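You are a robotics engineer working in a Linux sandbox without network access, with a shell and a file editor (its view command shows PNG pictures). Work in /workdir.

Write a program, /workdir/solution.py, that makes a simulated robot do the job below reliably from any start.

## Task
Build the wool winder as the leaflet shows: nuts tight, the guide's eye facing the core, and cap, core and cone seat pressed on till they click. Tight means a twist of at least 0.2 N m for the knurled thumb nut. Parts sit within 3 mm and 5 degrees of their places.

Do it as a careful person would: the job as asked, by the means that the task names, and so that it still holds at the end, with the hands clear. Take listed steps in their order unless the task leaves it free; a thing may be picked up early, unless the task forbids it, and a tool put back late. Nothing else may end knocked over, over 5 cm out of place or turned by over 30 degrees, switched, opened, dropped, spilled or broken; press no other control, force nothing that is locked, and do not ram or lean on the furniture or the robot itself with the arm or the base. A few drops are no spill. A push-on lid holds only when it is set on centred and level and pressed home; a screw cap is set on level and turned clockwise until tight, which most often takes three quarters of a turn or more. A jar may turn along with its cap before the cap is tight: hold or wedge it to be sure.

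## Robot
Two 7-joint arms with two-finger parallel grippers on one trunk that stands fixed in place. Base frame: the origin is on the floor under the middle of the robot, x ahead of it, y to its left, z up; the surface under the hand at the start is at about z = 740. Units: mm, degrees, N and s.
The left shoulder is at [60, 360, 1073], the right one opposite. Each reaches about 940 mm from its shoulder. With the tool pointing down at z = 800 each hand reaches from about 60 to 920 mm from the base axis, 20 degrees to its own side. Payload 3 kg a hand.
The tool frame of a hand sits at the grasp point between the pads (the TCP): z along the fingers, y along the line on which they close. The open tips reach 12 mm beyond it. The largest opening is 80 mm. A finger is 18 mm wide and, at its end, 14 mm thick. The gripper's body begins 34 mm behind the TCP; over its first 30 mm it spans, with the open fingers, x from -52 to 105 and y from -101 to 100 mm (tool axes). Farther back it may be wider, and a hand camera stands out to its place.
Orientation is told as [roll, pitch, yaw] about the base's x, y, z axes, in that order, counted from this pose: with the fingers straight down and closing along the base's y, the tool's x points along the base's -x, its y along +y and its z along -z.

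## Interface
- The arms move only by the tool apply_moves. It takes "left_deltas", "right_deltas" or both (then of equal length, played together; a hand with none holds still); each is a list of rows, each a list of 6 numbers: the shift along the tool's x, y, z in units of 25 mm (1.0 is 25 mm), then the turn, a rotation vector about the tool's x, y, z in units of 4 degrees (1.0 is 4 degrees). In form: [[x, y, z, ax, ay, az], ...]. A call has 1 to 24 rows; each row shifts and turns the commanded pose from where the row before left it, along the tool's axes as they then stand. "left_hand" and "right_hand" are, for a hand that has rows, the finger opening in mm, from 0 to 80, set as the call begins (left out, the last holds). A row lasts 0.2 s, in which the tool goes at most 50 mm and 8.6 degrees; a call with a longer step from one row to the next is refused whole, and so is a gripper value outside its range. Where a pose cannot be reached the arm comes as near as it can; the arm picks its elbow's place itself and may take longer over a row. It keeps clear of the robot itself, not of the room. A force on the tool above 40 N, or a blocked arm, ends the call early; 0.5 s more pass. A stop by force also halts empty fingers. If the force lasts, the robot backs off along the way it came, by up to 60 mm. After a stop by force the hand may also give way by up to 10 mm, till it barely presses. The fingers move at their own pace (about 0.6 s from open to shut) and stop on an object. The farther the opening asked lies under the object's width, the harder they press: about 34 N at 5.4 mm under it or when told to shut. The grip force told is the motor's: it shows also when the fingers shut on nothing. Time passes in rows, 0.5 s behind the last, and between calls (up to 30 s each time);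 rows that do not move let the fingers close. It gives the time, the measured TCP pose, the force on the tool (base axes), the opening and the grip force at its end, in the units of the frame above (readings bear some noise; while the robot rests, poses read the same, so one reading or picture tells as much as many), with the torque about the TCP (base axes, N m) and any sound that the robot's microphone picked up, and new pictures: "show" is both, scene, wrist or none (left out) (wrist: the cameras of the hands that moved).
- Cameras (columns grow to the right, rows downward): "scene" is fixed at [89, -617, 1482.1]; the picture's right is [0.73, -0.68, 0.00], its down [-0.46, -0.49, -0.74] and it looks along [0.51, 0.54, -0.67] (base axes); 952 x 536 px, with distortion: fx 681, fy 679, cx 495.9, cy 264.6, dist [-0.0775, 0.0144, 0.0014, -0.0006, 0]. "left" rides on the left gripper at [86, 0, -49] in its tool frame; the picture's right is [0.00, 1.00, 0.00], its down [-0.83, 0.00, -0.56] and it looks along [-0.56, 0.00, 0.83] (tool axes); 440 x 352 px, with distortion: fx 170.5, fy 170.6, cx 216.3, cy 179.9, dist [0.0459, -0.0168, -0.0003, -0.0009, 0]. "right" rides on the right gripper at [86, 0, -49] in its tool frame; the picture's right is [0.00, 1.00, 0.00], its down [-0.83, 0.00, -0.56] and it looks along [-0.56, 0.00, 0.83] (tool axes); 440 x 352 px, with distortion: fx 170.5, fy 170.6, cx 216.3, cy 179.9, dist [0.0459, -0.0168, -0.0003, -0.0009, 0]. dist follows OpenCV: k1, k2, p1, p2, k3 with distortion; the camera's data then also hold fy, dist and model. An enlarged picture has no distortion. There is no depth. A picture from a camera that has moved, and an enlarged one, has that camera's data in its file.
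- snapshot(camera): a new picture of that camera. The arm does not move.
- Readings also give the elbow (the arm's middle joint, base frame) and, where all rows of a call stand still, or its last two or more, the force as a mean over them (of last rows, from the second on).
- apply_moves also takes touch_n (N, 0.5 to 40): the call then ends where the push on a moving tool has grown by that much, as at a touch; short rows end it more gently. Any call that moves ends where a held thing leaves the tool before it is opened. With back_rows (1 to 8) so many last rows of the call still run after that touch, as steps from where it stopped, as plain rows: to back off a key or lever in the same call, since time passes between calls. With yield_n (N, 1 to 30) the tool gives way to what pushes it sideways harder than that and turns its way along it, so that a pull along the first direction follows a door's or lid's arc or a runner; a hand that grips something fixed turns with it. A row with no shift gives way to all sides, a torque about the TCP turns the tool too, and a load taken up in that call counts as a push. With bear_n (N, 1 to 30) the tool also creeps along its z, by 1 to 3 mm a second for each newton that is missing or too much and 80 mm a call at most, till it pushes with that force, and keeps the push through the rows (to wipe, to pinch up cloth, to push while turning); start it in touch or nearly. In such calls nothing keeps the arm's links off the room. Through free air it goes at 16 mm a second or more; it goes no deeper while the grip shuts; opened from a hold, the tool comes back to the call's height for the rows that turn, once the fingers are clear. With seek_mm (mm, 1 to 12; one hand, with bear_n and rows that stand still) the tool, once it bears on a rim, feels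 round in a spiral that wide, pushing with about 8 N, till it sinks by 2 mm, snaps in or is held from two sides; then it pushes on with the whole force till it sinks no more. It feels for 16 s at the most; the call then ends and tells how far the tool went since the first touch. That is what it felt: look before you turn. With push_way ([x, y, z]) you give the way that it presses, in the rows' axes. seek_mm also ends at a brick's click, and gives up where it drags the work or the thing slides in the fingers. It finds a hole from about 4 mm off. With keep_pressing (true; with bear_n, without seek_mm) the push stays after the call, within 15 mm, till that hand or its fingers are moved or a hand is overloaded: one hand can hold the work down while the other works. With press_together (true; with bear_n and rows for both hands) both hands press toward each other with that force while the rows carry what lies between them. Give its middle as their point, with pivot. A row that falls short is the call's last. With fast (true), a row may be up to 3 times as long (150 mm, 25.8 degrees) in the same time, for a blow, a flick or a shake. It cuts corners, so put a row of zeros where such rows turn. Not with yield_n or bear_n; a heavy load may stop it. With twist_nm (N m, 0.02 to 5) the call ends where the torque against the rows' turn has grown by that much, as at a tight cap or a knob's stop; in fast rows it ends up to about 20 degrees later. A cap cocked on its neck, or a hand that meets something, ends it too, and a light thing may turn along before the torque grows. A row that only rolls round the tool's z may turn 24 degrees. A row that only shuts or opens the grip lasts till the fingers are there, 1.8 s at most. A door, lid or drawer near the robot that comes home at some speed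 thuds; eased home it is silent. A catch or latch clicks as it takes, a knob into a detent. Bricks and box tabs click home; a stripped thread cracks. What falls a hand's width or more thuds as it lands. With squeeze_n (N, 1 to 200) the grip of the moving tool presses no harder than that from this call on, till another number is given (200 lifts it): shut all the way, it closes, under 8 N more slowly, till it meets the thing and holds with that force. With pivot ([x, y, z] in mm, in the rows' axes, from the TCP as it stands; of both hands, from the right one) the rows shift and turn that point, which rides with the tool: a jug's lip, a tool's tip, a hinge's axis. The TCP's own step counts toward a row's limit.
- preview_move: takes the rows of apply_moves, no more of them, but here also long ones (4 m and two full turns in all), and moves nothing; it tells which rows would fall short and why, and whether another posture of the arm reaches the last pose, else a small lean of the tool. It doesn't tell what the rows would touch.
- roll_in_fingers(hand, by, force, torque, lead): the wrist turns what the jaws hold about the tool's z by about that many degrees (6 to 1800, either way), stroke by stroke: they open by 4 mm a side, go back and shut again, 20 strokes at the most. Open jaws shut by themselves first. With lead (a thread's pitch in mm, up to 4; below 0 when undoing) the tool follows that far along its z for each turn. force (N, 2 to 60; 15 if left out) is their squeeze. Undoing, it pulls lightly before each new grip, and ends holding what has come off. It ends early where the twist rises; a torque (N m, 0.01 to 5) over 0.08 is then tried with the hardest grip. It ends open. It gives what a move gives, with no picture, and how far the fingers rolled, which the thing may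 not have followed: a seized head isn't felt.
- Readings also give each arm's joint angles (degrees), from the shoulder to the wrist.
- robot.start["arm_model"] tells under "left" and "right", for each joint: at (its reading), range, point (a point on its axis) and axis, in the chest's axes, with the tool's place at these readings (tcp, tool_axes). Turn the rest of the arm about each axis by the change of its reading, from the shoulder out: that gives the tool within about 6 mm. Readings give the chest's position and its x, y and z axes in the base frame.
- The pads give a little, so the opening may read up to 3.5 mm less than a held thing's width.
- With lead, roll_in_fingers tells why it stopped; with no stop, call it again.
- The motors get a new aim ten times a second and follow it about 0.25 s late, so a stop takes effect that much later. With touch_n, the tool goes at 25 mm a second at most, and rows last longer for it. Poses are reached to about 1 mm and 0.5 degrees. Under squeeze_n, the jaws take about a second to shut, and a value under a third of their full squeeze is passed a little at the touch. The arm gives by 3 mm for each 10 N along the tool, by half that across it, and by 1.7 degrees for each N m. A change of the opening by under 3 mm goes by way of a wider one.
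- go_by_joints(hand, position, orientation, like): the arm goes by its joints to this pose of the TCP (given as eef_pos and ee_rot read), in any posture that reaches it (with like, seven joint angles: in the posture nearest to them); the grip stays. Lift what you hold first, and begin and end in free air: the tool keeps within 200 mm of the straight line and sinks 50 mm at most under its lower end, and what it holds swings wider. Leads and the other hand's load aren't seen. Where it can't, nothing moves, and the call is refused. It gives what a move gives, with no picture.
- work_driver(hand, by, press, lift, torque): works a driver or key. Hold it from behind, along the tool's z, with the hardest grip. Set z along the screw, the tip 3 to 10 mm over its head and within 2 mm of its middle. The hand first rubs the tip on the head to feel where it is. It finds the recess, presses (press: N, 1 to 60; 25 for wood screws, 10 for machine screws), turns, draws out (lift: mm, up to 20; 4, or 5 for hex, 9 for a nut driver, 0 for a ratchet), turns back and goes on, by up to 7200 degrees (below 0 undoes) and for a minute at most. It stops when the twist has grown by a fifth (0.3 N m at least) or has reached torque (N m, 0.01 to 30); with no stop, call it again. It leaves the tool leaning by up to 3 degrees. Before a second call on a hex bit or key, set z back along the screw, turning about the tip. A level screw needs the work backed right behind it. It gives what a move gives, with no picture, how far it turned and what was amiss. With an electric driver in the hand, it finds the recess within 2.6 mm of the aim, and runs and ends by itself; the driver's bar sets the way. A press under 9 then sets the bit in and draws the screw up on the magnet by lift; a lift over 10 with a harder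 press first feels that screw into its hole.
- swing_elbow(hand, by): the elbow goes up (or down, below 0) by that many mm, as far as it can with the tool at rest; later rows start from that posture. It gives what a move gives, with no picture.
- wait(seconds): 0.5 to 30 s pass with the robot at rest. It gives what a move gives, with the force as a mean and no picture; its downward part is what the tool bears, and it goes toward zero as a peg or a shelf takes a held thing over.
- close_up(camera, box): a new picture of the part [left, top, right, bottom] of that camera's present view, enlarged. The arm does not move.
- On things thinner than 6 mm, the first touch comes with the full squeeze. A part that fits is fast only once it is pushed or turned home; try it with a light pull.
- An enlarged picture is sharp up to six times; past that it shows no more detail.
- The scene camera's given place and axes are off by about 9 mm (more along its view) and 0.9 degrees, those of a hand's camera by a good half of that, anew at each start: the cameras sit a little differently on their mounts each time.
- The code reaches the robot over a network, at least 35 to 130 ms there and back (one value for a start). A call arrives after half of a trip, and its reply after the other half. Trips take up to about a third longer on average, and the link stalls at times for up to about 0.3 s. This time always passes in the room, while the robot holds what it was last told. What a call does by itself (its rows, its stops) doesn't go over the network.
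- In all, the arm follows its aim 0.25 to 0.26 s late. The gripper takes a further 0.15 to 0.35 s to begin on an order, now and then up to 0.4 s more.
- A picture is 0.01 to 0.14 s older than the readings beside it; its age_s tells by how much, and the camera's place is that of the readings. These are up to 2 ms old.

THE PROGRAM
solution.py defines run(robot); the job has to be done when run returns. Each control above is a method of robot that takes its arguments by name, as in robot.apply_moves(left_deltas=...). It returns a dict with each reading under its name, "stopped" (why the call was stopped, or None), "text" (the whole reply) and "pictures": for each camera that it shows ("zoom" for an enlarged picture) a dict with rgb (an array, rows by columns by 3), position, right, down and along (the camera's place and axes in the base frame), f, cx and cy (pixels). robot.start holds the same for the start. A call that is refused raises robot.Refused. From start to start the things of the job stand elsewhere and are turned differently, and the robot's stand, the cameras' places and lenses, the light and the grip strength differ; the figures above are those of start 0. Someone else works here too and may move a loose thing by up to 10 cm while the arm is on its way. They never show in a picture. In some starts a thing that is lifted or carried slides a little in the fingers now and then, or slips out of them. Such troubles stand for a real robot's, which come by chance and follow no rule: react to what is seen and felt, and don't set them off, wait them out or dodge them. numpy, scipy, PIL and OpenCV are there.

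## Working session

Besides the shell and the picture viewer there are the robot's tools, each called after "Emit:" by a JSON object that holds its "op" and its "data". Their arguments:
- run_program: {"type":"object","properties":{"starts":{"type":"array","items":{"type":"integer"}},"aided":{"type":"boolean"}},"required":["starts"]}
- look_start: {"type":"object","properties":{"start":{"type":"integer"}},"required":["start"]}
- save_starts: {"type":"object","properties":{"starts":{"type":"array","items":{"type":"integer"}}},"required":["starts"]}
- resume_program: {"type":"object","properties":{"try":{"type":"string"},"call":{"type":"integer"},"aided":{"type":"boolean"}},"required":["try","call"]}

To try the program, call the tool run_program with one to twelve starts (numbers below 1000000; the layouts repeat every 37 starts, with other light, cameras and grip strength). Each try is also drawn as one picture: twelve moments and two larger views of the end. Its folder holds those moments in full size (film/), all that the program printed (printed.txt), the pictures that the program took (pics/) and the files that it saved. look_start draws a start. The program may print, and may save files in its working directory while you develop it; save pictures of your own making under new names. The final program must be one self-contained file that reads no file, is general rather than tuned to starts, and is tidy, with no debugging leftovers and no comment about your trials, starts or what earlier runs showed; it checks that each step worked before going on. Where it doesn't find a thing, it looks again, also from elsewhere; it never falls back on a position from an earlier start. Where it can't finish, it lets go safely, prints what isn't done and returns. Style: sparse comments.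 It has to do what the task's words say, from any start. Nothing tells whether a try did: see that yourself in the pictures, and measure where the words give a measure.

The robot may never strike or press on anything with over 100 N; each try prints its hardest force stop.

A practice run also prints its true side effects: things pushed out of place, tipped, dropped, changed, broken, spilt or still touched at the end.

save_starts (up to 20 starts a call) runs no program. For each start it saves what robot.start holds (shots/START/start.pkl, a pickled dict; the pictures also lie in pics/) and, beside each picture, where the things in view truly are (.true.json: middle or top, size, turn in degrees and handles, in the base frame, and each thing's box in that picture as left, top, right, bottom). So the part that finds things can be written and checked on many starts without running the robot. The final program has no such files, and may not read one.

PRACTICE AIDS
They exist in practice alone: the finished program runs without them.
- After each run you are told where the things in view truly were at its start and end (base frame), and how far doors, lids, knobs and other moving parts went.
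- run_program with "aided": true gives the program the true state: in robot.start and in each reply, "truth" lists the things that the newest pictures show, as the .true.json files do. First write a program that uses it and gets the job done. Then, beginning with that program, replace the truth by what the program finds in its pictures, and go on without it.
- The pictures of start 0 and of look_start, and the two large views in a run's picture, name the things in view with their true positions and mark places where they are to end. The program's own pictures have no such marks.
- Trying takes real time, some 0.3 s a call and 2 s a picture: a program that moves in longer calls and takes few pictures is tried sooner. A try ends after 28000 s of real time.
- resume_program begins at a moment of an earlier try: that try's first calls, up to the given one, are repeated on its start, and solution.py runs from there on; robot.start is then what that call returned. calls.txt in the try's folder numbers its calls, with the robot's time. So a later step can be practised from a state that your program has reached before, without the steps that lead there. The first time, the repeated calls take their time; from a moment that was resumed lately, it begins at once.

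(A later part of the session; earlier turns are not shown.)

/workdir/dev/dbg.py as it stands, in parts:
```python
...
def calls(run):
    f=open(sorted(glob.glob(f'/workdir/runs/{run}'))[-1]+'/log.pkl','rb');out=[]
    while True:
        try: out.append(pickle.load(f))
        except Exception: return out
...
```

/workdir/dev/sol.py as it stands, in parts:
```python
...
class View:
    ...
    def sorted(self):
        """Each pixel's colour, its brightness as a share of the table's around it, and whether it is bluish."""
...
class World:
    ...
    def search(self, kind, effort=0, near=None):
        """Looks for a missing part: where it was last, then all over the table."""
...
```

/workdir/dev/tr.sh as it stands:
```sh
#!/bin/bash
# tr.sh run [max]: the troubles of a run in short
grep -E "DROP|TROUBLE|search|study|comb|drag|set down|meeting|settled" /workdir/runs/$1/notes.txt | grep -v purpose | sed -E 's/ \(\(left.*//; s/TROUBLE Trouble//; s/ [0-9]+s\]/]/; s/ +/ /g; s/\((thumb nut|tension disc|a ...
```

Emit:
{"op": "run_program", "data": {"starts": [32,501,502,503,504,505,506,507,508,509,510,511]}}

```text
start 32: the program ran to its end; ended at 971 s after 573 calls; force stops 0; side effects: none; picture: runs/039_start32/film.png
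truly, at the start (base frame, mm): large white gear middle [406.0, 145.0, 762.0], turned -65.0 degrees; yellow gear middle [519.0, 195.0, 751.0], turned 24.0 degrees; small orange gear middle [471.0, 297.0, 762.0], turned -177.0 degrees; black spacer middle [476.0, 401.0, 752.0], turned -6.0 degrees; black spacer middle [820.0, 273.0, 752.0], turned 40.0 degrees; gear cover middle [739.0, 283.0, 757.0], turned -99.0 degrees; red crank middle [664.0, -183.0, 768.0], turned -36.0 degrees; black platter middle [416.0, -396.0, 760.0], turned 2.0 degrees; yarn guide middle [694.0, -412.0, 807.0], turned -1.0 degrees; white tension disc middle [715.0, 25.0, 744.0], turned -8.0 degrees; white tension disc middle [729.0, -96.0, 744.0], turned -80.0 degrees; tension spring middle [861.0, -356.0, 749.0], turned 111.0 degrees; black axle cap middle [748.0, -179.0, 748.0], turned -141.0 degrees; teal core middle [407.0, -169.0, 781.0], turned -168.0 degrees; knurled thumb nut middle [472.0, -155.0, 748.0], turned -56.0 degrees; knurled thumb nut middle [768.0, -29.0, 748.0], turned 174.0 degrees
truly, at the end (base frame, mm): large white gear middle [622.0, 51.0, 776.0], turned -87.0 degrees; yellow gear middle [622.0, -10.0, 765.0], turned 6.0 degrees; small orange gear middle [622.0, -46.0, 776.0], turned 150.0 degrees; black spacer middle [622.0, -100.0, 764.0], turned -51.0 degrees; black spacer middle [622.0, 105.0, 764.0], turned 26.0 degrees; gear cover middle [622.0, 2.0, 780.0], turned -90.0 degrees; red crank middle [620.0, 71.0, 815.0], turned -83.0 degrees; black platter middle [622.0, -46.0, 806.0], turned 30.0 degrees; yarn guide middle [552.0, -47.0, 811.0], turned 90.0 degrees; white tension disc middle [557.0, -135.0, 768.0], turned -9.0 degrees; white tension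 disc middle [557.0, -136.0, 777.0], turned -78.0 degrees; tension spring middle [558.0, -134.0, 791.0], turned 138.0 degrees; black axle cap middle [622.0, 50.0, 819.0], turned -99.0 degrees; teal core middle [622.0, -46.0, 848.0], turned -168.0 degrees; knurled thumb nut middle [622.0, 105.0, 791.0], turned -71.0 degrees; knurled thumb nut middle [622.0, -100.0, 791.0], turned -81.0 degrees
cpu 26 s, clock 971 s

start 501: the program ran to its end; ended at 915 s after 542 calls; force stops 0; side effects: none; picture: runs/039_start501/film.png
truly, at the start (base frame, mm): large white gear middle [750.0, 57.0, 762.0], turned -130.0 degrees; yellow gear middle [564.0, 337.0, 751.0], turned 92.0 degrees; small orange gear middle [633.0, 383.0, 762.0], turned -111.0 degrees; black spacer middle [799.0, 434.0, 752.0], turned 151.0 degrees; black spacer middle [666.0, 222.0, 752.0], turned -109.0 degrees; gear cover middle [786.0, 275.0, 757.0], turned -89.0 degrees; red crank middle [808.0, -448.0, 764.0], turned 5.0 degrees; black platter middle [454.0, -442.0, 760.0], turned 162.0 degrees; yarn guide middle [668.0, -426.0, 807.0], turned -1.0 degrees; white tension disc middle [648.0, -222.0, 744.0], turned -88.0 degrees; white tension disc middle [451.0, -365.0, 744.0], turned 138.0 degrees; tension spring middle [850.0, -238.0, 749.0], turned 152.0 degrees; black axle cap middle [689.0, -137.0, 748.0], turned 59.0 degrees; teal core middle [452.0, -86.0, 781.0], turned -143.0 degrees; knurled thumb nut middle [769.0, -64.0, 748.0], turned -88.0 degrees; knurled thumb nut middle [771.0, -164.0, 748.0], turned 123.0 degrees
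truly, at the end (base frame, mm): large white gear middle [622.0, 100.0, 776.0], turned -135.0 degrees; yellow gear middle [622.0, 40.0, 765.0], turned 60.0 degrees; small orange gear middle [622.0, 4.0, 776.0], turned -135.0 degrees; black spacer middle [622.0, -50.0, 764.0], turned 110.0 degrees; black spacer middle [622.0, 155.0, 764.0], turned -125.0 degrees; gear cover middle [622.0, 53.0, 780.0], turned -90.0 degrees; red crank middle [602.0, 106.0, 815.0], turned -16.0 degrees; black platter middle [622.0, 3.0, 806.0], turned -135.0 degrees; yarn guide middle [552.0, 4.0, 811.0], turned 90.0 degrees; white tension disc middle [557.0, -85.0, 768.0], turned -72.0 degrees; white tension disc middle [557.0, -85.0, 777.0], turned 169.0 degrees; tension spring middle [558.0, -84.0, 791.0], turned 167.0 degrees; black axle cap middle [622.0, 101.0, 819.0], turned 76.0 degrees; teal core middle [622.0, 3.0, 848.0], turned -143.0 degrees; knurled thumb nut middle [622.0, 155.0, 791.0], turned -96.0 degrees; knurled thumb nut middle [622.0, -50.0, 791.0], turned 115.0 degrees
cpu 24 s, clock 915 s

start 502: the program ran to its end; ended at 923 s after 552 calls; force stops 0; side effects: none; picture: runs/039_start502/film.png
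truly, at the start (base frame, mm): large white gear middle [493.0, 218.0, 762.0], turned -170.0 degrees; yellow gear middle [508.0, 553.0, 751.0], turned 32.0 degrees; small orange gear middle [714.0, 558.0, 762.0], turned 60.0 degrees; black spacer middle [569.0, 660.0, 752.0], turned -154.0 degrees; black spacer middle [681.0, 409.0, 752.0], turned -54.0 degrees; gear cover middle [805.0, 380.0, 757.0], turned -111.0 degrees; red crank middle [518.0, -166.0, 764.0], turned -71.0 degrees; black platter middle [675.0, -199.0, 760.0], turned -141.0 degrees; yarn guide middle [820.0, -236.0, 807.0], turned 6.0 degrees; white tension disc middle [742.0, -284.0, 744.0], turned 174.0 degrees; white tension disc middle [524.0, 57.0, 744.0], turned -133.0 degrees; tension spring middle [835.0, 58.0, 749.0], turned -93.0 degrees; black axle cap middle [808.0, -30.0, 748.0], turned -170.0 degrees; teal core middle [650.0, -289.0, 781.0], turned 76.0 degrees; knurled thumb nut middle [598.0, 402.0, 748.0], turned -38.0 degrees; knurled thumb nut middle [774.0, 136.0, 748.0], turned 39.0 degrees
truly, at the end (base frame, mm): large white gear middle [672.0, 250.0, 776.0], turned -165.0 degrees; yellow gear middle [672.0, 190.0, 765.0], turned -1.0 degrees; small orange gear middle [672.0, 154.0, 776.0], turned 14.0 degrees; black spacer middle [672.0, 100.0, 764.0], turned 146.0 degrees; black spacer middle [672.0, 305.0, 764.0], turned -55.0 degrees; gear cover middle [673.0, 203.0, 780.0], turned -90.0 degrees; red crank middle [677.0, 271.0, 815.0], turned -104.0 degrees; black platter middle [672.0, 154.0, 806.0], turned -106.0 degrees; yarn guide middle [602.0, 154.0, 811.0], turned 90.0 degrees; white tension disc middle [607.0, 66.0, 777.0], turned -157.0 degrees; white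 tension disc middle [607.0, 65.0, 768.0], turned -135.0 degrees; tension spring middle [608.0, 64.0, 791.0], turned -108.0 degrees; black axle cap middle [672.0, 251.0, 819.0], turned -156.0 degrees; teal core middle [672.0, 154.0, 848.0], turned 106.0 degrees; knurled thumb nut middle [607.0, 65.0, 808.0], turned -102.0 degrees; knurled thumb nut middle [672.0, 305.0, 791.0], turned 31.0 degrees
cpu 25 s, clock 923 s

start 503: the program ran to its end; ended at 872 s after 538 calls; force stops 0; side effects: none; picture: runs/039_start503/film.png
truly, at the start (base frame, mm): large white gear middle [547.0, 364.0, 762.0], turned 180.0 degrees; yellow gear middle [721.0, 438.0, 751.0], turned -157.0 degrees; small orange gear middle [376.0, 182.0, 762.0], turned 167.0 degrees; black spacer middle [599.0, 277.0, 752.0], turned -149.0 degrees; black spacer middle [827.0, 216.0, 752.0], turned -29.0 degrees; gear cover middle [757.0, 250.0, 757.0], turned -90.0 degrees; red crank middle [507.0, -340.0, 764.0], turned -74.0 degrees; black platter middle [557.0, -486.0, 760.0], turned 57.0 degrees; yarn guide middle [757.0, -400.0, 807.0], turned 0.0 degrees; white tension disc middle [480.0, -104.0, 744.0], turned 6.0 degrees; white tension disc middle [825.0, -377.0, 744.0], turned 162.0 degrees; tension spring middle [737.0, -323.0, 757.0], turned -147.0 degrees; black axle cap middle [465.0, -19.0, 748.0], turned 178.0 degrees; teal core middle [682.0, -504.0, 781.0], turned 4.0 degrees; knurled thumb nut middle [705.0, -215.0, 748.0], turned 179.0 degrees; knurled thumb nut middle [410.0, 83.0, 748.0], turned 162.0 degrees
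truly, at the end (base frame, mm): large white gear middle [622.0, 50.0, 776.0], turned 150.0 degrees; yellow gear middle [622.0, -10.0, 765.0], turned 157.0 degrees; small orange gear middle [622.0, -46.0, 776.0], turned 151.0 degrees; black spacer middle [622.0, 105.0, 764.0], turned -164.0 degrees; black spacer middle [622.0, -100.0, 764.0], turned -61.0 degrees; gear cover middle [622.0, 2.0, 780.0], turned -90.0 degrees; red crank middle [623.0, 71.0, 815.0], turned -93.0 degrees; black platter middle [622.0, -46.0, 806.0], turned 91.0 degrees; yarn guide middle [552.0, -47.0, 811.0], turned 90.0 degrees; white tension disc middle [557.0, -135.0, 768.0], turned 4.0 degrees; white tension disc middle [557.0, -134.0, 777.0], turned -169.0 degrees; tension spring middle [558.0, -135.0, 791.0], turned -131.0 degrees; black axle cap middle [622.0, 50.0, 819.0], turned 178.0 degrees; teal core middle [622.0, -46.0, 848.0], turned 49.0 degrees; knurled thumb nut middle [622.0, -100.0, 791.0], turned 172.0 degrees; knurled thumb nut middle [557.0, -135.0, 808.0], turned 112.0 degrees
cpu 27 s, clock 872 s

start 504: the program ran to its end; ended at 925 s after 550 calls; force stops 1, the hardest at 40 N; side effects: none; picture: runs/039_start504/film.png
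truly, at the start (base frame, mm): large white gear middle [519.0, 405.0, 762.0], turned -105.0 degrees; yellow gear middle [442.0, 237.0, 751.0], turned 2.0 degrees; small orange gear middle [832.0, 299.0, 762.0], turned -91.0 degrees; black spacer middle [466.0, 147.0, 752.0], turned 167.0 degrees; black spacer middle [469.0, -96.0, 752.0], turned -151.0 degrees; gear cover middle [691.0, 306.0, 757.0], turned -56.0 degrees; red crank middle [512.0, -466.0, 764.0], turned -92.0 degrees; black platter middle [411.0, -282.0, 760.0], turned -152.0 degrees; yarn guide middle [756.0, -345.0, 807.0], turned -1.0 degrees; white tension disc middle [530.0, -269.0, 744.0], turned 110.0 degrees; white tension disc middle [721.0, -118.0, 744.0], turned -152.0 degrees; tension spring middle [618.0, -332.0, 749.0], turned 35.0 degrees; black axle cap middle [753.0, -518.0, 748.0], turned 145.0 degrees; teal core middle [467.0, -380.0, 781.0], turned 42.0 degrees; knurled thumb nut middle [410.0, 16.0, 748.0], turned 53.0 degrees; knurled thumb nut middle [737.0, 126.0, 748.0], turned -45.0 degrees
truly, at the end (base frame, mm): large white gear middle [622.0, 50.0, 776.0], turned -134.0 degrees; yellow gear middle [622.0, -10.0, 765.0], turned -15.0 degrees; small orange gear middle [622.0, -47.0, 776.0], turned -138.0 degrees; black spacer middle [623.0, -100.0, 764.0], turned 156.0 degrees; black spacer middle [622.0, 105.0, 764.0], turned -125.0 degrees; gear cover middle [622.0, 3.0, 780.0], turned -90.0 degrees; red crank middle [615.0, 70.0, 815.0], turned -70.0 degrees; black platter middle [622.0, -47.0, 806.0], turned -138.0 degrees; yarn guide middle [552.0, -46.0, 811.0], turned 91.0 degrees; white tension disc middle [558.0, -135.0, 777.0], turned 123.0 degrees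; white tension disc middle [557.0, -135.0, 768.0], turned -150.0 degrees; tension spring middle [557.0, -134.0, 791.0], turned 51.0 degrees; black axle cap middle [622.0, 50.0, 819.0], turned -171.0 degrees; teal core middle [622.0, -47.0, 848.0], turned 71.0 degrees; knurled thumb nut middle [622.0, 105.0, 791.0], turned 46.0 degrees; knurled thumb nut middle [622.0, -100.0, 791.0], turned -89.0 degrees
cpu 24 s, clock 925 s

start 505: the program ran to its end; ended at 881 s after 539 calls; force stops 0; side effects: none; picture: runs/039_start505/film.png
truly, at the start (base frame, mm): large white gear middle [460.0, 306.0, 762.0], turned -49.0 degrees; yellow gear middle [643.0, 404.0, 751.0], turned 0.0 degrees; small orange gear middle [579.0, 504.0, 762.0], turned -58.0 degrees; black spacer middle [618.0, 333.0, 752.0], turned -169.0 degrees; black spacer middle [564.0, 368.0, 752.0], turned 10.0 degrees; gear cover middle [760.0, 368.0, 757.0], turned -87.0 degrees; red crank middle [596.0, -177.0, 764.0], turned 179.0 degrees; black platter middle [444.0, 107.0, 760.0], turned -15.0 degrees; yarn guide middle [763.0, -261.0, 807.0], turned 2.0 degrees; white tension disc middle [731.0, -26.0, 744.0], turned -50.0 degrees; white tension disc middle [432.0, -27.0, 744.0], turned 173.0 degrees; tension spring middle [352.0, -19.0, 749.0], turned 53.0 degrees; black axle cap middle [717.0, 220.0, 748.0], turned 21.0 degrees; teal core middle [595.0, -418.0, 781.0], turned 41.0 degrees; knurled thumb nut middle [474.0, 196.0, 748.0], turned 79.0 degrees; knurled thumb nut middle [629.0, -122.0, 748.0], turned -47.0 degrees
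truly, at the end (base frame, mm): large white gear middle [622.0, 201.0, 776.0], turned -60.0 degrees; yellow gear middle [622.0, 140.0, 765.0], turned -23.0 degrees; small orange gear middle [622.0, 104.0, 776.0], turned -89.0 degrees; black spacer middle [622.0, 255.0, 764.0], turned 174.0 degrees; black spacer middle [622.0, 50.0, 764.0], turned -21.0 degrees; gear cover middle [622.0, 152.0, 780.0], turned -90.0 degrees; red crank middle [632.0, 218.0, 815.0], turned -120.0 degrees; black platter middle [622.0, 104.0, 806.0], turned -30.0 degrees; yarn guide middle [552.0, 104.0, 811.0], turned 90.0 degrees; white tension disc middle [557.0, 16.0, 768.0], turned -36.0 degrees; white tension disc middle [557.0, 15.0, 777.0], turned 173.0 degrees; tension spring middle [556.0, 14.0, 791.0], turned 39.0 degrees; black axle cap middle [622.0, 201.0, 819.0], turned -9.0 degrees; teal core middle [622.0, 104.0, 848.0], turned 87.0 degrees; knurled thumb nut middle [622.0, 50.0, 791.0], turned 54.0 degrees; knurled thumb nut middle [557.0, 15.0, 808.0], turned -62.0 degrees
cpu 24 s, clock 881 s

start 506: the program ran to its end; ended at 1119 s after 660 calls; force stops 0; side effects: none; picture: runs/039_start506/film.png
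truly, at the start (base frame, mm): large white gear middle [487.0, 334.0, 762.0], turned -5.0 degrees; yellow gear middle [402.0, 530.0, 751.0], turned -36.0 degrees; small orange gear middle [458.0, 439.0, 762.0], turned -11.0 degrees; black spacer middle [745.0, 133.0, 752.0], turned -12.0 degrees; black spacer middle [495.0, 111.0, 752.0], turned -16.0 degrees; gear cover middle [717.0, 405.0, 757.0], turned -91.0 degrees; red crank middle [617.0, -334.0, 764.0], turned 24.0 degrees; black platter middle [398.0, 6.0, 760.0], turned -77.0 degrees; yarn guide middle [757.0, -300.0, 807.0], turned 0.0 degrees; white tension disc middle [882.0, -201.0, 744.0], turned -5.0 degrees; white tension disc middle [770.0, -51.0, 744.0], turned -169.0 degrees; tension spring middle [846.0, -282.0, 749.0], turned 66.0 degrees; black axle cap middle [603.0, -173.0, 748.0], turned 33.0 degrees; teal core middle [511.0, -180.0, 781.0], turned -80.0 degrees; knurled thumb nut middle [483.0, -9.0, 748.0], turned -72.0 degrees; knurled thumb nut middle [708.0, -15.0, 748.0], turned 31.0 degrees
truly, at the end (base frame, mm): large white gear middle [622.0, 150.0, 776.0], turned -2.0 degrees; yellow gear middle [622.0, 90.0, 765.0], turned -93.0 degrees; black spacer middle [622.0, 0.0, 764.0], turned -25.0 degrees; black spacer middle [622.0, 205.0, 764.0], turned -4.0 degrees; gear cover middle [622.0, 102.0, 780.0], turned -90.0 degrees; black platter middle [622.0, 54.0, 806.0], turned -68.0 degrees; yarn guide middle [552.0, 54.0, 811.0], turned 90.0 degrees; white tension disc middle [557.0, -35.0, 777.0], turned 15.0 degrees; white tension disc middle [557.0, -35.0, 768.0], turned -155.0 degrees; tension spring middle [556.0, -36.0, 791.0], turned 95.0 degrees; black axle cap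 middle [622.0, 150.0, 820.0], turned 63.0 degrees; teal core middle [622.0, 54.0, 848.0], turned -65.0 degrees; knurled thumb nut middle [622.0, 205.0, 791.0], turned -69.0 degrees; knurled thumb nut middle [622.0, 0.0, 791.0], turned 4.0 degrees; knurled thumb nut middle [557.0, -35.0, 808.0], turned 60.0 degrees; grey cone seat middle [622.0, -80.0, 770.0], turned 93.0 degrees
cpu 54 s, clock 1119 s

start 507: the program ran to its end; ended at 1054 s after 613 calls; force stops 0; side effects: none; picture: runs/039_start507/film.png
truly, at the start (base frame, mm): large white gear middle [681.0, 488.0, 762.0], turned 78.0 degrees; yellow gear middle [526.0, 389.0, 751.0], turned -71.0 degrees; small orange gear middle [511.0, 133.0, 762.0], turned 126.0 degrees; black spacer middle [609.0, 285.0, 752.0], turned 55.0 degrees; black spacer middle [741.0, 278.0, 752.0], turned 134.0 degrees; gear cover middle [807.0, 350.0, 757.0], turned -90.0 degrees; red crank middle [743.0, -153.0, 764.0], turned -47.0 degrees; black platter middle [742.0, -20.0, 760.0], turned -157.0 degrees; yarn guide middle [730.0, -365.0, 807.0], turned 5.0 degrees; white tension disc middle [843.0, -342.0, 744.0], turned 63.0 degrees; white tension disc middle [543.0, -169.0, 744.0], turned 85.0 degrees; tension spring middle [830.0, -1.0, 749.0], turned -59.0 degrees; black axle cap middle [866.0, -213.0, 748.0], turned -61.0 degrees; teal core middle [488.0, 50.0, 781.0], turned -17.0 degrees; knurled thumb nut middle [721.0, 403.0, 748.0], turned -52.0 degrees; knurled thumb nut middle [745.0, 59.0, 748.0], turned -82.0 degrees
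truly, at the end (base frame, mm): large white gear middle [672.0, 151.0, 776.0], turned 45.0 degrees; yellow gear middle [672.0, 90.0, 765.0], turned -104.0 degrees; small orange gear middle [672.0, 54.0, 776.0], turned 133.0 degrees; black spacer middle [672.0, 205.0, 764.0], turned 34.0 degrees; black spacer middle [672.0, 0.0, 764.0], turned 126.0 degrees; gear cover middle [673.0, 103.0, 780.0], turned -90.0 degrees; red crank middle [667.0, 170.0, 815.0], turned -75.0 degrees; black platter middle [673.0, 54.0, 806.0], turned -167.0 degrees; yarn guide middle [602.0, 54.0, 811.0], turned 90.0 degrees; white tension disc middle [608.0, -35.0, 777.0], turned 93.0 degrees; white tension disc middle [607.0, -35.0, 768.0], turned 86.0 degrees; tension spring middle [608.0, -35.0, 791.0], turned -60.0 degrees; black axle cap middle [672.0, 151.0, 819.0], turned -13.0 degrees; teal core middle [673.0, 54.0, 848.0], turned -32.0 degrees; knurled thumb nut middle [672.0, 0.0, 791.0], turned -110.0 degrees; knurled thumb nut middle [607.0, -35.0, 808.0], turned -125.0 degrees
cpu 48 s, clock 1054 s

start 508: the program ran to its end; ended at 930 s after 574 calls; force stops 0; side effects: none; picture: runs/039_start508/film.png
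truly, at the start (base frame, mm): large white gear middle [431.0, 65.0, 762.0], turned -26.0 degrees; yellow gear middle [477.0, 483.0, 751.0], turned 90.0 degrees; small orange gear middle [443.0, 229.0, 762.0], turned 47.0 degrees; black spacer middle [480.0, 181.0, 752.0], turned 150.0 degrees; black spacer middle [550.0, 346.0, 752.0], turned -71.0 degrees; gear cover middle [748.0, 396.0, 757.0], turned -101.0 degrees; red crank middle [588.0, -233.0, 764.0], turned -102.0 degrees; black platter middle [375.0, -160.0, 760.0], turned -145.0 degrees; yarn guide middle [734.0, -280.0, 807.0], turned -11.0 degrees; white tension disc middle [718.0, -357.0, 744.0], turned -125.0 degrees; white tension disc middle [723.0, -25.0, 744.0], turned 136.0 degrees; tension spring middle [871.0, -303.0, 749.0], turned 167.0 degrees; black axle cap middle [645.0, -164.0, 748.0], turned 130.0 degrees; teal core middle [407.0, -35.0, 781.0], turned 169.0 degrees; knurled thumb nut middle [737.0, -80.0, 748.0], turned 164.0 degrees; knurled thumb nut middle [736.0, 66.0, 748.0], turned -150.0 degrees
truly, at the end (base frame, mm): large white gear middle [622.0, 151.0, 776.0], turned -30.0 degrees; yellow gear middle [622.0, 90.0, 765.0], turned 38.0 degrees; small orange gear middle [622.0, 54.0, 776.0], turned 28.0 degrees; black spacer middle [622.0, 205.0, 764.0], turned 150.0 degrees; black spacer middle [622.0, 0.0, 764.0], turned -102.0 degrees; gear cover middle [623.0, 103.0, 780.0], turned -90.0 degrees; red crank middle [621.0, 171.0, 815.0], turned -89.0 degrees; black platter middle [622.0, 54.0, 806.0], turned -92.0 degrees; yarn guide middle [552.0, 54.0, 811.0], turned 90.0 degrees; white tension disc middle [557.0, -35.0, 777.0], turned -95.0 degrees; white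 tension disc middle [557.0, -35.0, 768.0], turned 136.0 degrees; tension spring middle [556.0, -35.0, 791.0], turned -163.0 degrees; black axle cap middle [622.0, 151.0, 819.0], turned 160.0 degrees; teal core middle [622.0, 54.0, 848.0], turned -176.0 degrees; knurled thumb nut middle [622.0, 0.0, 791.0], turned 155.0 degrees; knurled thumb nut middle [622.0, 205.0, 791.0], turned -165.0 degrees
cpu 32 s, clock 930 s

start 509: the program ran to its end; ended at 928 s after 550 calls; force stops 1, the hardest at 40 N; side effects: none; picture: runs/039_start509/film.png
truly, at the start (base frame, mm): large white gear middle [441.0, 314.0, 762.0], turned 19.0 degrees; yellow gear middle [642.0, 325.0, 751.0], turned 178.0 degrees; small orange gear middle [595.0, 516.0, 762.0], turned 37.0 degrees; black spacer middle [703.0, 246.0, 752.0], turned -40.0 degrees; black spacer middle [466.0, 87.0, 752.0], turned 76.0 degrees; gear cover middle [764.0, 400.0, 757.0], turned -91.0 degrees; red crank middle [629.0, -224.0, 764.0], turned 21.0 degrees; black platter middle [450.0, -137.0, 760.0], turned 71.0 degrees; yarn guide middle [750.0, -288.0, 807.0], turned -3.0 degrees; white tension disc middle [443.0, -368.0, 744.0], turned 107.0 degrees; white tension disc middle [589.0, -363.0, 744.0], turned 9.0 degrees; tension spring middle [837.0, -242.0, 749.0], turned 98.0 degrees; black axle cap middle [767.0, 128.0, 748.0], turned -102.0 degrees; teal core middle [524.0, -257.0, 781.0], turned 53.0 degrees; knurled thumb nut middle [731.0, -5.0, 748.0], turned -157.0 degrees; knurled thumb nut middle [488.0, 45.0, 748.0], turned -16.0 degrees
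truly, at the end (base frame, mm): large white gear middle [622.0, 151.0, 776.0], turned 0.0 degrees; yellow gear middle [622.0, 90.0, 765.0], turned 158.0 degrees; small orange gear middle [622.0, 54.0, 776.0], turned -2.0 degrees; black spacer middle [622.0, 0.0, 764.0], turned -70.0 degrees; black spacer middle [622.0, 205.0, 764.0], turned 84.0 degrees; gear cover middle [622.0, 102.0, 780.0], turned -90.0 degrees; red crank middle [612.0, 169.0, 815.0], turned -60.0 degrees; black platter middle [622.0, 54.0, 806.0], turned 58.0 degrees; yarn guide middle [552.0, 54.0, 811.0], turned 90.0 degrees; white tension disc middle [557.0, -35.0, 777.0], turned 137.0 degrees; white tension disc middle [557.0, -35.0, 768.0], turned 39.0 degrees; tension spring middle [557.0, -35.0, 791.0], turned 128.0 degrees; black axle cap middle [622.0, 151.0, 819.0], turned -102.0 degrees; teal core middle [622.0, 54.0, 848.0], turned 83.0 degrees; knurled thumb nut middle [622.0, 205.0, 791.0], turned -167.0 degrees; knurled thumb nut middle [557.0, -35.0, 808.0], turned -60.0 degrees
cpu 26 s, clock 928 s

start 510: the program ran to its end; ended at 917 s after 555 calls; force stops 0; side effects: none; picture: runs/039_start510/film.png
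truly, at the start (base frame, mm): large white gear middle [461.0, 248.0, 762.0], turned 146.0 degrees; yellow gear middle [431.0, 349.0, 751.0], turned 1.0 degrees; small orange gear middle [600.0, 342.0, 762.0], turned -118.0 degrees; black spacer middle [480.0, 93.0, 752.0], turned -58.0 degrees; black spacer middle [549.0, 67.0, 752.0], turned 137.0 degrees; gear cover middle [718.0, 360.0, 757.0], turned -82.0 degrees; red crank middle [685.0, -472.0, 764.0], turned -44.0 degrees; black platter middle [596.0, -251.0, 760.0], turned -76.0 degrees; yarn guide middle [862.0, -320.0, 807.0], turned -13.0 degrees; white tension disc middle [728.0, -287.0, 744.0], turned -136.0 degrees; white tension disc middle [551.0, -443.0, 744.0], turned 12.0 degrees; tension spring middle [761.0, -334.0, 749.0], turned -33.0 degrees; black axle cap middle [689.0, -210.0, 748.0], turned 102.0 degrees; teal core middle [686.0, -364.0, 781.0], turned -65.0 degrees; knurled thumb nut middle [816.0, -27.0, 748.0], turned 68.0 degrees; knurled thumb nut middle [773.0, 23.0, 748.0], turned -77.0 degrees
truly, at the end (base frame, mm): large white gear middle [672.0, 101.0, 776.0], turned 135.0 degrees; yellow gear middle [672.0, 40.0, 765.0], turned -30.0 degrees; small orange gear middle [672.0, 4.0, 776.0], turned -135.0 degrees; black spacer middle [672.0, -49.0, 764.0], turned -60.0 degrees; black spacer middle [672.0, 155.0, 764.0], turned 108.0 degrees; gear cover middle [672.0, 53.0, 780.0], turned -90.0 degrees; red crank middle [677.0, 120.0, 815.0], turned -105.0 degrees; black platter middle [672.0, 4.0, 806.0], turned -15.0 degrees; yarn guide middle [602.0, 4.0, 811.0], turned 90.0 degrees; white tension disc middle [608.0, -85.0, 768.0], turned -121.0 degrees; white tension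 disc middle [606.0, -85.0, 777.0], turned 41.0 degrees; tension spring middle [607.0, -85.0, 791.0], turned -3.0 degrees; black axle cap middle [672.0, 101.0, 819.0], turned 133.0 degrees; teal core middle [672.0, 4.0, 848.0], turned -35.0 degrees; knurled thumb nut middle [607.0, -85.0, 808.0], turned 48.0 degrees; knurled thumb nut middle [672.0, 155.0, 791.0], turned -102.0 degrees
cpu 25 s, clock 917 s

start 511: the program ran to its end; ended at 892 s after 537 calls; force stops 1, the hardest at 40 N; side effects: none; picture: runs/039_start511/film.png
truly, at the start (base frame, mm): large white gear middle [391.0, 322.0, 762.0], turned -87.0 degrees; yellow gear middle [441.0, 490.0, 751.0], turned 42.0 degrees; small orange gear middle [660.0, 363.0, 762.0], turned -128.0 degrees; black spacer middle [536.0, 458.0, 752.0], turned -100.0 degrees; black spacer middle [508.0, -21.0, 752.0], turned 101.0 degrees; gear cover middle [820.0, 339.0, 757.0], turned -67.0 degrees; red crank middle [742.0, 139.0, 764.0], turned -97.0 degrees; black platter middle [649.0, -292.0, 760.0], turned 59.0 degrees; yarn guide middle [757.0, -300.0, 807.0], turned 0.0 degrees; white tension disc middle [746.0, 49.0, 744.0], turned 108.0 degrees; white tension disc middle [404.0, -237.0, 744.0], turned 110.0 degrees; tension spring middle [718.0, -119.0, 749.0], turned -102.0 degrees; black axle cap middle [401.0, 21.0, 748.0], turned 171.0 degrees; teal core middle [413.0, -151.0, 781.0], turned -30.0 degrees; knurled thumb nut middle [590.0, 265.0, 748.0], turned 75.0 degrees; knurled thumb nut middle [438.0, 110.0, 748.0], turned 9.0 degrees
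truly, at the end (base frame, mm): large white gear middle [622.0, 150.0, 776.0], turned -105.0 degrees; yellow gear middle [622.0, 90.0, 765.0], turned 0.0 degrees; small orange gear middle [622.0, 53.0, 776.0], turned -166.0 degrees; black spacer middle [622.0, 0.0, 764.0], turned -146.0 degrees; black spacer middle [622.0, 205.0, 764.0], turned 146.0 degrees; gear cover middle [623.0, 103.0, 780.0], turned -90.0 degrees; red crank middle [627.0, 170.0, 815.0], turned -105.0 degrees; black platter middle [622.0, 53.0, 806.0], turned 74.0 degrees; yarn guide middle [552.0, 54.0, 811.0], turned 90.0 degrees; white tension disc middle [557.0, -35.0, 768.0], turned 61.0 degrees; white tension disc middle [556.0, -35.0, 777.0], turned 125.0 degrees; tension spring middle [556.0, -36.0, 791.0], turned -89.0 degrees; black axle cap middle [622.0, 150.0, 819.0], turned 172.0 degrees; teal core middle [622.0, 53.0, 848.0], turned -30.0 degrees; knurled thumb nut middle [557.0, -35.0, 808.0], turned 12.0 degrees; knurled thumb nut middle [622.0, 0.0, 791.0], turned -15.0 degrees
cpu 27 s, clock 892 s
```

```bash
cd /workdir/dev; export OMP_NUM_THREADS=1 OPENBLAS_NUM_THREADS=1; cat stops.py | head -30; python stops.py '039*' | cut -c1-260; for s in 32 501 502 503 504 505 506 507 508 509 510 511; do echo "--- $s: $(cat ../runs/039_start$s/printed.txt | head -3 | cut -c1-200)"; ./tr.sh 039_start$s 30 | grep -vE "settled|meeting"; done
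```

```text
from dbg import *
for run in sys.argv[1:]:
    L=calls(run);print(run)
    for n,(name,k,r) in enumerate(L):
        s=r.get('stopped') or ''
        if name=='apply_moves' and s and 'as much as' not in s and 'sank and bears' not in s and 'twist' not in s and 'torque' not in s:
            side='left' if 'left_deltas' in k else 'right'
            print('  ',n,{a:b for a,b in k.items() if 'deltas' not in a},L[n-1][2].get(side+'_eef_pos'),r[side+'_eef_pos'],r[side+'_contact_force'],r[side+'_gripper_width'],s[:330])
039*
   330 {'bear_n': 8, 'seek_mm': 4} [557.8, -35.0, 810.2] [556.7, -35.6, 780.7] [-1.0, 0.6, 0.7] 26.6 stopped in row 2 (left hand): the force on the tool passed its limit at 40 N (the readings are from after the stop); the commanded pose is now the measured one
--- 32: cpu 26 s, clock 971 s
[35] study (0.7) [ 663.7 -183.6 767.3] [-0.1 0.0 0.9]
[317] study () None None
[317] ('the axle cap could not be taken')
s0 
--- 501: cpu 24 s, clock 915 s
[35] study (0.8) [ 808.3 -447.2 763.7 ] [-0.4 -0.0 0.9]
--- 502: cpu 25 s, clock 923 s
[36] study (0.7) [ 518.4 -165.9 763.0] [-0.1 0.3 0.9]
[60] study () None None
[60] ('the yellow gear could not be taken')
--- 503: cpu 27 s, clock 872 s
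[35] study (0.7) [ 507.7 -339.4 763.2] [-0.1 0.3 0.9]
[358] study (0.2 0.3 0.8) [ 737.5 -322.7 756.2] [-0.0 0.0 0.9]
--- 504: cpu 24 s, clock 925 s
[35] study (0.7) [ 511.2 -465.8 763.5] [0.0 0.3 0.9]
--- 505: cpu 24 s, clock 881 s
[35] study (0.7) [ 595.4 -177.2 762.8] [ 0.3 -0.0 0.9]
[56] TROUBLE Slipped('the yellow gear left the fingers')
--- 506: cpu 54 s, clock 1119 s
[35] study (0.7) [ 617.4 -334.4 763.1] [-0.3 -0.1 0.9]
[114] TROUBLE Slipped('the gear cover left the fingers')
[361] TROUBLE Slipped('the yarn guide left the fingers')
s0 [368] study (0.6) [494.5 -99.8 746.6] [-0.4 0.9 -0.0]
[378] study (0.0 0.9) [ 882.6 -200.6 744.3] [-0.0 -0.0 1. ]
[395] set down tension disc [ 459.5 -200.0 745.6]
[578] study () None None
[578] ('the cone seat could not be taken')
s0 [594] ('the yarn guide could not be taken')
s0 [604] study (0.6) [494.6 -99.9 746.9] [-0.4 0.9 -0. ]
[604] ('the yarn guide could not be taken')
s0 [614] study (0.7) [495.1 -99.9 746.7] [-0.4 0.9 0.0]
[614] drag yarn guide left [ 503.7 -117.7 755.6] [-31.8 31.8 0. ]
[619] ('the yarn guide could not be taken')
s0 [626] study (0.6) [464.8 -70.4 746.6] [-0.4 0.9 -0.0]
--- 507: cpu 48 s, clock 1054 s
[35] study (0.7) [ 743.2 -153.1 762.4 ] [-0.2 0.2 0.9]
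[140] set down thumb nut [419.8 219.7 747.7]
[295] study (0.5) [742. -20.4 760.2] [0.0 0.0 1. ]
[345] ('the tension disc could not be taken')
s0 [355] study (0.8 0.5) [744.8 59.5 747.2] [-0.0 0. 1. ]
[402] study () None None
[402] ('the tension spring could not be taken')
s0 [409] study (0.3 0.3 0.7) [738.5 6.9 748.0] [ 0.0 -0.0 1. ]
[439] set down thumb nut [500.3 59.9 747.7]
--- 508: cpu 32 s, clock 930 s
[35] study (0.7) [ 587.3 -233.2 763.4] [0.0 0.3 0.9]
[42] ('the fingers did not get the white gear')
[53] study ((white gear 0.7)) [419.2 142.4 761.9] [-0. -0. 1.]
[145] study (0.6 0.4) [735.6 67.0 747.4 ] [-0.0 0. 1. ]
[375] study (0.7 0.5) [781.8 189.7 747.3] [-0.0 -0.0 1. ]
--- 509: cpu 26 s, clock 928 s
[35] study (0.7) [ 629.2 -222.9 763.1] [-0.3 -0.1 0.9]
[301] ('the fingers did not get the axle cap')
[327] study (0.7) [ 523.5 -256.1 780.8 ] [-0. 0. 1.]
--- 510: cpu 25 s, clock 917 s
[35] study (0.8) [ 685.2 -472.1 763.7] [-0.2 0.2 0.9]
[205] set down thumb nut [ 479.5 -180.5 748.6]
--- 511: cpu 27 s, clock 892 s
[37] study (0.7) [741.7 139.2 763.5] [0.0 0.3 0.9]
[339] study (0.8 0.4) [590.0 264.6 747.5] [-0.0 -0.0 1. ]
```

View /workdir/runs/039_start506/film.png

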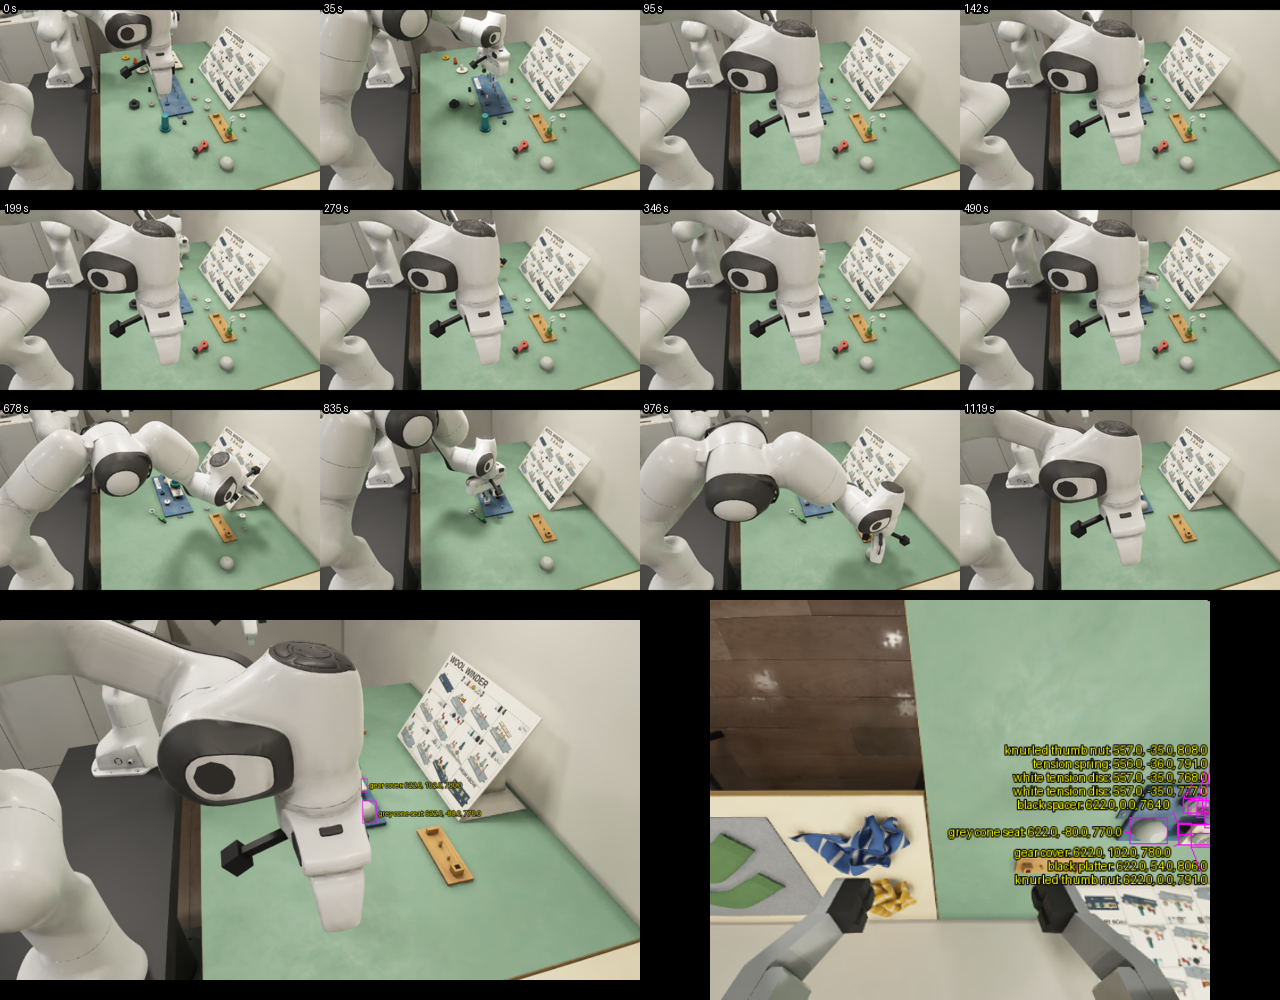

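```bash
cd /workdir/dev; export OMP_NUM_THREADS=1 OPENBLAS_NUM_THREADS=1; python stops.py 039_start504 039_start509 039_start511 036_start33 | cut -c1-300; cat pics.py | head -20; tail -22 ../runs/039_start506/notes.txt | sed -E 's/ +/ /g' | cut -c1-150; python pics.py 039_start506 640-660
```

```text
039_start504
   55 {'squeeze_n': 200, 'left_hand': 0.0} [442.9, 235.8, 762.2] [443.0, 235.9, 762.5] [1.2, -0.6, 0.9] 16.9 stopped in row 1 (left hand): the force on the tool passed its limit at 40 N (the readings are from after the stop); the commanded pose is now the measured one
039_start509
   300 {'squeeze_n': 200, 'left_hand': 0.0} [767.1, 130.9, 752.4] [766.1, 131.0, 753.0] [0.6, 0.7, -0.4] 23.6 stopped in row 1 (left hand): the force on the tool passed its limit at 40 N (the readings are from after the stop); the commanded pose is now the measured one
039_start511
   330 {'bear_n': 8, 'seek_mm': 4} [557.8, -35.0, 810.2] [556.7, -35.6, 780.7] [-1.0, 0.6, 0.7] 26.6 stopped in row 2 (left hand): the force on the tool passed its limit at 40 N (the readings are from after the stop); the commanded pose is now the measured one
036_start33
   48 {'touch_n': 7.0} [621.5, 51.1, 857.2] [621.5, 51.2, 786.3] [-1.0, 1.4, 0.5] 21.5 stopped in row 19 (left hand): the force on the tool passed its limit at 40 N (the readings are from after the stop); the commanded pose is now the measured one
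   119 {} [775.2, 226.8, 761.9] [649.6, 106.6, 844.6] [-1.7, 0.0, -0.7] 0.0 stopped in row 10 (left hand): the held thing left the tool; the commanded pose is now the measured one
"pics.py run call call ... -> /tmp/a.png"
from dbg import *
L=calls(sys.argv[1]);ims=[]
idx=[]
for a in sys.argv[2:]:
    lo,_,hi=a.partition('-');idx+=[i for i in range(int(lo),int(hi or lo)+1) if L[i][0]=='close_up']
for i in idx:
    im=cv2.resize(opened(L[i][2])['pictures']['zoom']['rgb'][...,::-1],(330,264),interpolation=cv2.INTER_AREA).copy()
    cv2.putText(im,str(i),(4,18),0,.6,(0,255,255),2);ims.append(im)
while len(ims)%5 and len(ims)>5: ims.append(ims[0]*0)
cv2.imwrite('/tmp/a.png',np.vstack([np.hstack(ims[i:i+5]) for i in range(0,len(ims),5)]))
[604 1011s] == fit yarn guide
[604 1011s] TROUBLE Trouble('the yarn guide could not be taken') ((left [491.1 -81.9 857.3] None) (right [ 427.9 -480.6 1027.9] None))
[604 1011s] search yarn guide 0
[614 1031s] study ((yarn guide 0.73)) [495.14 -99.9 746.74] [-0.43 0.9 0.01]
[614 1031s] == fit yarn guide
[614 1031s] drag yarn guide left [ 503.76 -117.76 755.65] [-31.82 31.82 0. ]
[619 1042s] TROUBLE Trouble('the yarn guide could not be taken') ((left [467.5 -81.1 810.1] None) (right [ 428.6 -476.6 1028.8] None))
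[619 1042s] search yarn guide 0
[626 1052s] study ((yarn guide 0.64)) [464.83 -70.48 746.68] [-0.44 0.9 -0.01]
[626 1052s] == fit yarn guide
[630 1061s] examine yarn guide ((yarn guide 0.73)) [ 0.02 0.07 -1.11]
[631 1061s] grasp left yarn guide tcp in part [ -0. -10. 29.] lean 30.79 roll (651.31 -12.65) q7 -13.0
[634 1065s] shut 15.3 error [-1.54 1.33 0.32] force [-1.3 0.5 -0.1]
[637 1070s] meeting [430. 100. 868.22] [ 0.4 -0.86 -0.31] [-0.77 -0.5 0.4 ] [383.07 -10.6 891.28] [ 0.4 0.86 -0.31] [0.56 0.04 0.83] 1
[640 1077s] load (0.48 0.57) [-2.79 -0.3 3.55] [-0.01 -4.19 0.1 ]
[643 1082s] shut 4.3 error [-0.03 0.08 0.55] force [ 0.3 0.1 -0.5]
[646 1088s] unwind left (-144.5 40.2 128.7 149.1 -34.3 63.2 8.8)
[650 1101s] load (0.71 0.66) [ 0.04 -0.15 0.03] [ 0.13 -0.31 -0.16]
[650 1101s] base shift True [ 0.19 -0.95 -0. ]
[654 1109s] plug (0 0) 0.39 force [ 0.7 -1.1 -0.3] off [-1.49 0.89]
[657 1112s] verify yarn guide 0.67 [-0.34 0.29 0.35] turn -0.89
[659 1114s] verify yarn guide 0.63 [-0.28 0.27 0.42] turn 1.14
```

View /tmp/a.png

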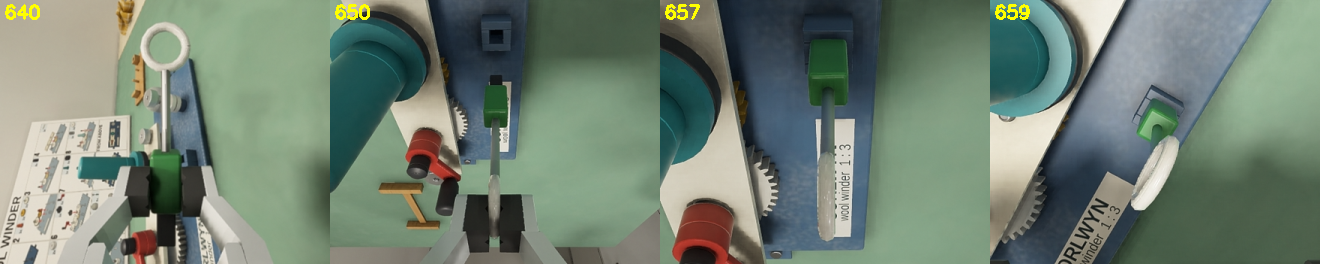

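```bash
cd /workdir/dev; export OMP_NUM_THREADS=1 OPENBLAS_NUM_THREADS=1; grep -E "^\[(5[1-6]) " ../runs/039_start504/notes.txt | sed -E 's/ +/ /g' | cut -c1-170; grep -E "^\[(29[4-9]|30[0-9]) " ../runs/039_start509/notes.txt | sed -E 's/ +/ /g' | cut -c1-170; python - <<'EOF'
from dbg import *
for run,ns in (('039_start504',(53,54,55)),('039_start509',(298,299,300))):
    L=calls(run)
    for n in ns:
        name,k,r=L[n];print(run,n,name,{a:(len(b) if isinstance(b,list) else b) for a,b in k.items()},r.get('left_eef_pos'),r.get('left_ee_rot'),r.get('left_contact_force'),r.get('left_gripper_width'),(r.get('stopped') or '')[:70])
import re
rows=[]
for f in glob.glob('/workdir/runs/03[469]_*/notes.txt'):
    g=None
    for l in open(f):
        m=re.search(r'grasp (left|right) (.*) tcp in part \[([^\]]*)\] lean ([0-9.]+)',l)
        if m: g=(m.group(2),float(m.group(3).split()[2]),float(m.group(4)))
        m=re.search(r'shut ([0-9.]+) error \[([^\]]*)\] force \[([^\]]*)\]',l)
        if m and g: rows.append((*g,float(m.group(2).split()[2]),float(m.group(3).split()[2])));g=None
for k in sorted({r[0] for r in rows}):
    R=np.array([r[1:] for r in rows if r[0]==k]);print(k,len(R),'z',dict(zip(*[x.tolist() for x in np.unique(R[:,0].round(),return_counts=True)])),'err z',np.percentile(R[:,2],[2,20,50,80,98]).round(1),'fz max',R[:,3].max())
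EOF
```

```text
[52 82s] examine yellow gear ((yellow gear 0.8)) [0.63 0.2 0.04]
[52 82s] grasp left yellow gear tcp in part [ 0. 0. 25.] lean 0.0 roll (329.24 -9.72) q7 -1.5
[55 86s] shut 16.9 error [ 0.86 -1.34 -2.54] force [ 1.2 -0.6 0.9]
[294 545s] verify platter 0.68 [-0.01 -0.19 0.3 ] turn -0.0
[294 545s] == fit axle cap
[297 553s] examine axle cap ((spacer 0.17) (axle cap 0.54) (tension spring 0.19)) [-0.84 -0.4 -0.03]
[297 553s] grasp left axle cap tcp in part [ 0. 0. 14.] lean 0.0 roll (664.02 3.17) q7 3.9
[300 557s] shut 23.6 error [ 0.61 2.55 -1.09] force [ 0.6 0.7 -0.4]
[301 558s] TROUBLE Trouble('the fingers did not get the axle cap') ((left [766. 130.9 752.6] None) (right [ 430.2 -479.4 1028.6] None))
[302 559s] == fit axle cap
[304 561s] examine axle cap ((axle cap 0.57)) [ 1.23 2.48 -0.05]
[304 561s] grasp left axle cap tcp in part [ 0. 0. 16.] lean 0.0 roll (664.08 -27.04) q7 -23.1
[307 565s] shut 16.7 error [0.98 0.08 0.16] force [-0.4 0.2 0.4]
[309 568s] load (0.52 0.45) [-0.05 -0.28 0.6 ] [ 0.02 -0.25 0. ]
[309 568s] base shift True [-0.06 -0.35 0. ]
[309 568s] verify crank 0.65 [-1.17 0.16 0.52] turn 0.1
039_start504 53 apply_moves {'left_deltas': 2, 'left_hand': 30.0} [442.2, 236.7, 790.9] [0.1, 0.0, -27.7] [-0.1, 0.1, -0.9] 29.9 
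039_start504 54 apply_moves {'left_deltas': 6, 'touch_n': 12} [442.9, 235.8, 762.2] [0.1, 0.0, -27.7] [0.0, -0.1, 0.1] 29.9 
039_start504 55 apply_moves {'left_deltas': 1, 'squeeze_n': 200, 'left_hand': 0.0} [443.0, 235.9, 762.5] [0.1, -0.1, -27.7] [1.2, -0.6, 0.9] 16.9 stopped in row 1 (left hand): the force on the tool passed its limit a
039_start509 298 apply_moves {'left_deltas': 2, 'left_hand': 30.0} [766.4, 129.8, 778.8] [0.1, 0.5, -14.7] [-0.2, -0.8, -0.1] 29.5 
039_start509 299 apply_moves {'left_deltas': 6, 'touch_n': 12} [767.1, 130.9, 752.4] [0.1, 0.4, -14.7] [0.4, -0.4, 1.0] 29.5 
039_start509 300 apply_moves {'left_deltas': 1, 'squeeze_n': 200, 'left_hand': 0.0} [766.1, 131.0, 753.0] [-0.1, 0.2, -14.7] [0.6, 0.7, -0.4] 23.6 stopped in row 1 (left hand): the force on the tool passed its limit a
axle cap 37 z {14.0: 8, 16.0: 27, 18.0: 2} err z [-2.7 -1.4 -0.5  0.5  2.2] fz max 1.6
cone seat 35 z {16.0: 35} err z [-3.3 -1.8 -0.6  0.9  2. ] fz max 1.0
core 37 z {77.0: 37} err z [-2.5 -1.  -0.5  0.9  2.1] fz max 2.5
crank 43 z {4.0: 1, 16.0: 1, 19.0: 23, 22.0: 15, 36.0: 3} err z [-1.7 -1.1 -0.4  0.6  2.7] fz max 1.1
gear cover 38 z {10.0: 36, 13.0: 2} err z [-2.3 -1.1 -0.   1.1  2.9] fz max 4.1
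orange gear 36 z {27.0: 36} err z [-2.6 -0.6 -0.1  0.6  1.4] fz max 1.0
platter 37 z {35.0: 36, 38.0: 1} err z [-1.6 -1.2 -0.2  0.7  1.8] fz max 4.6
spacer 74 z {19.0: 1, 22.0: 64, 25.0: 9} err z [-2.4 -1.  -0.2  0.7  1.7] fz max 1.0
tension disc 77 z {14.0: 65, 15.0: 7, 16.0: 5} err z [-2.  -1.6 -0.4  0.6  1.9] fz max 3.8
tension spring 39 z {16.0: 34, 19.0: 4, 22.0: 1} err z [-2.  -0.9  0.   0.9  2.6] fz max 1.4
thumb nut 118 z {15.0: 109, 17.0: 5, 19.0: 2, 21.0: 2} err z [-2.7 -1.6 -0.3  0.6  1.8] fz max 3.8
white gear 40 z {33.0: 40} err z [-1.9 -0.6  0.1  1.   2.3] fz max 2.6
yarn guide 40 z {29.0: 1, 113.0: 39} err z [-1.9 -0.8  0.1  0.6  1.2] fz max 1.5
yellow gear 37 z {25.0: 37} err z [-2.6 -1.6 -0.5  0.3  1.8] fz max 1.5
```

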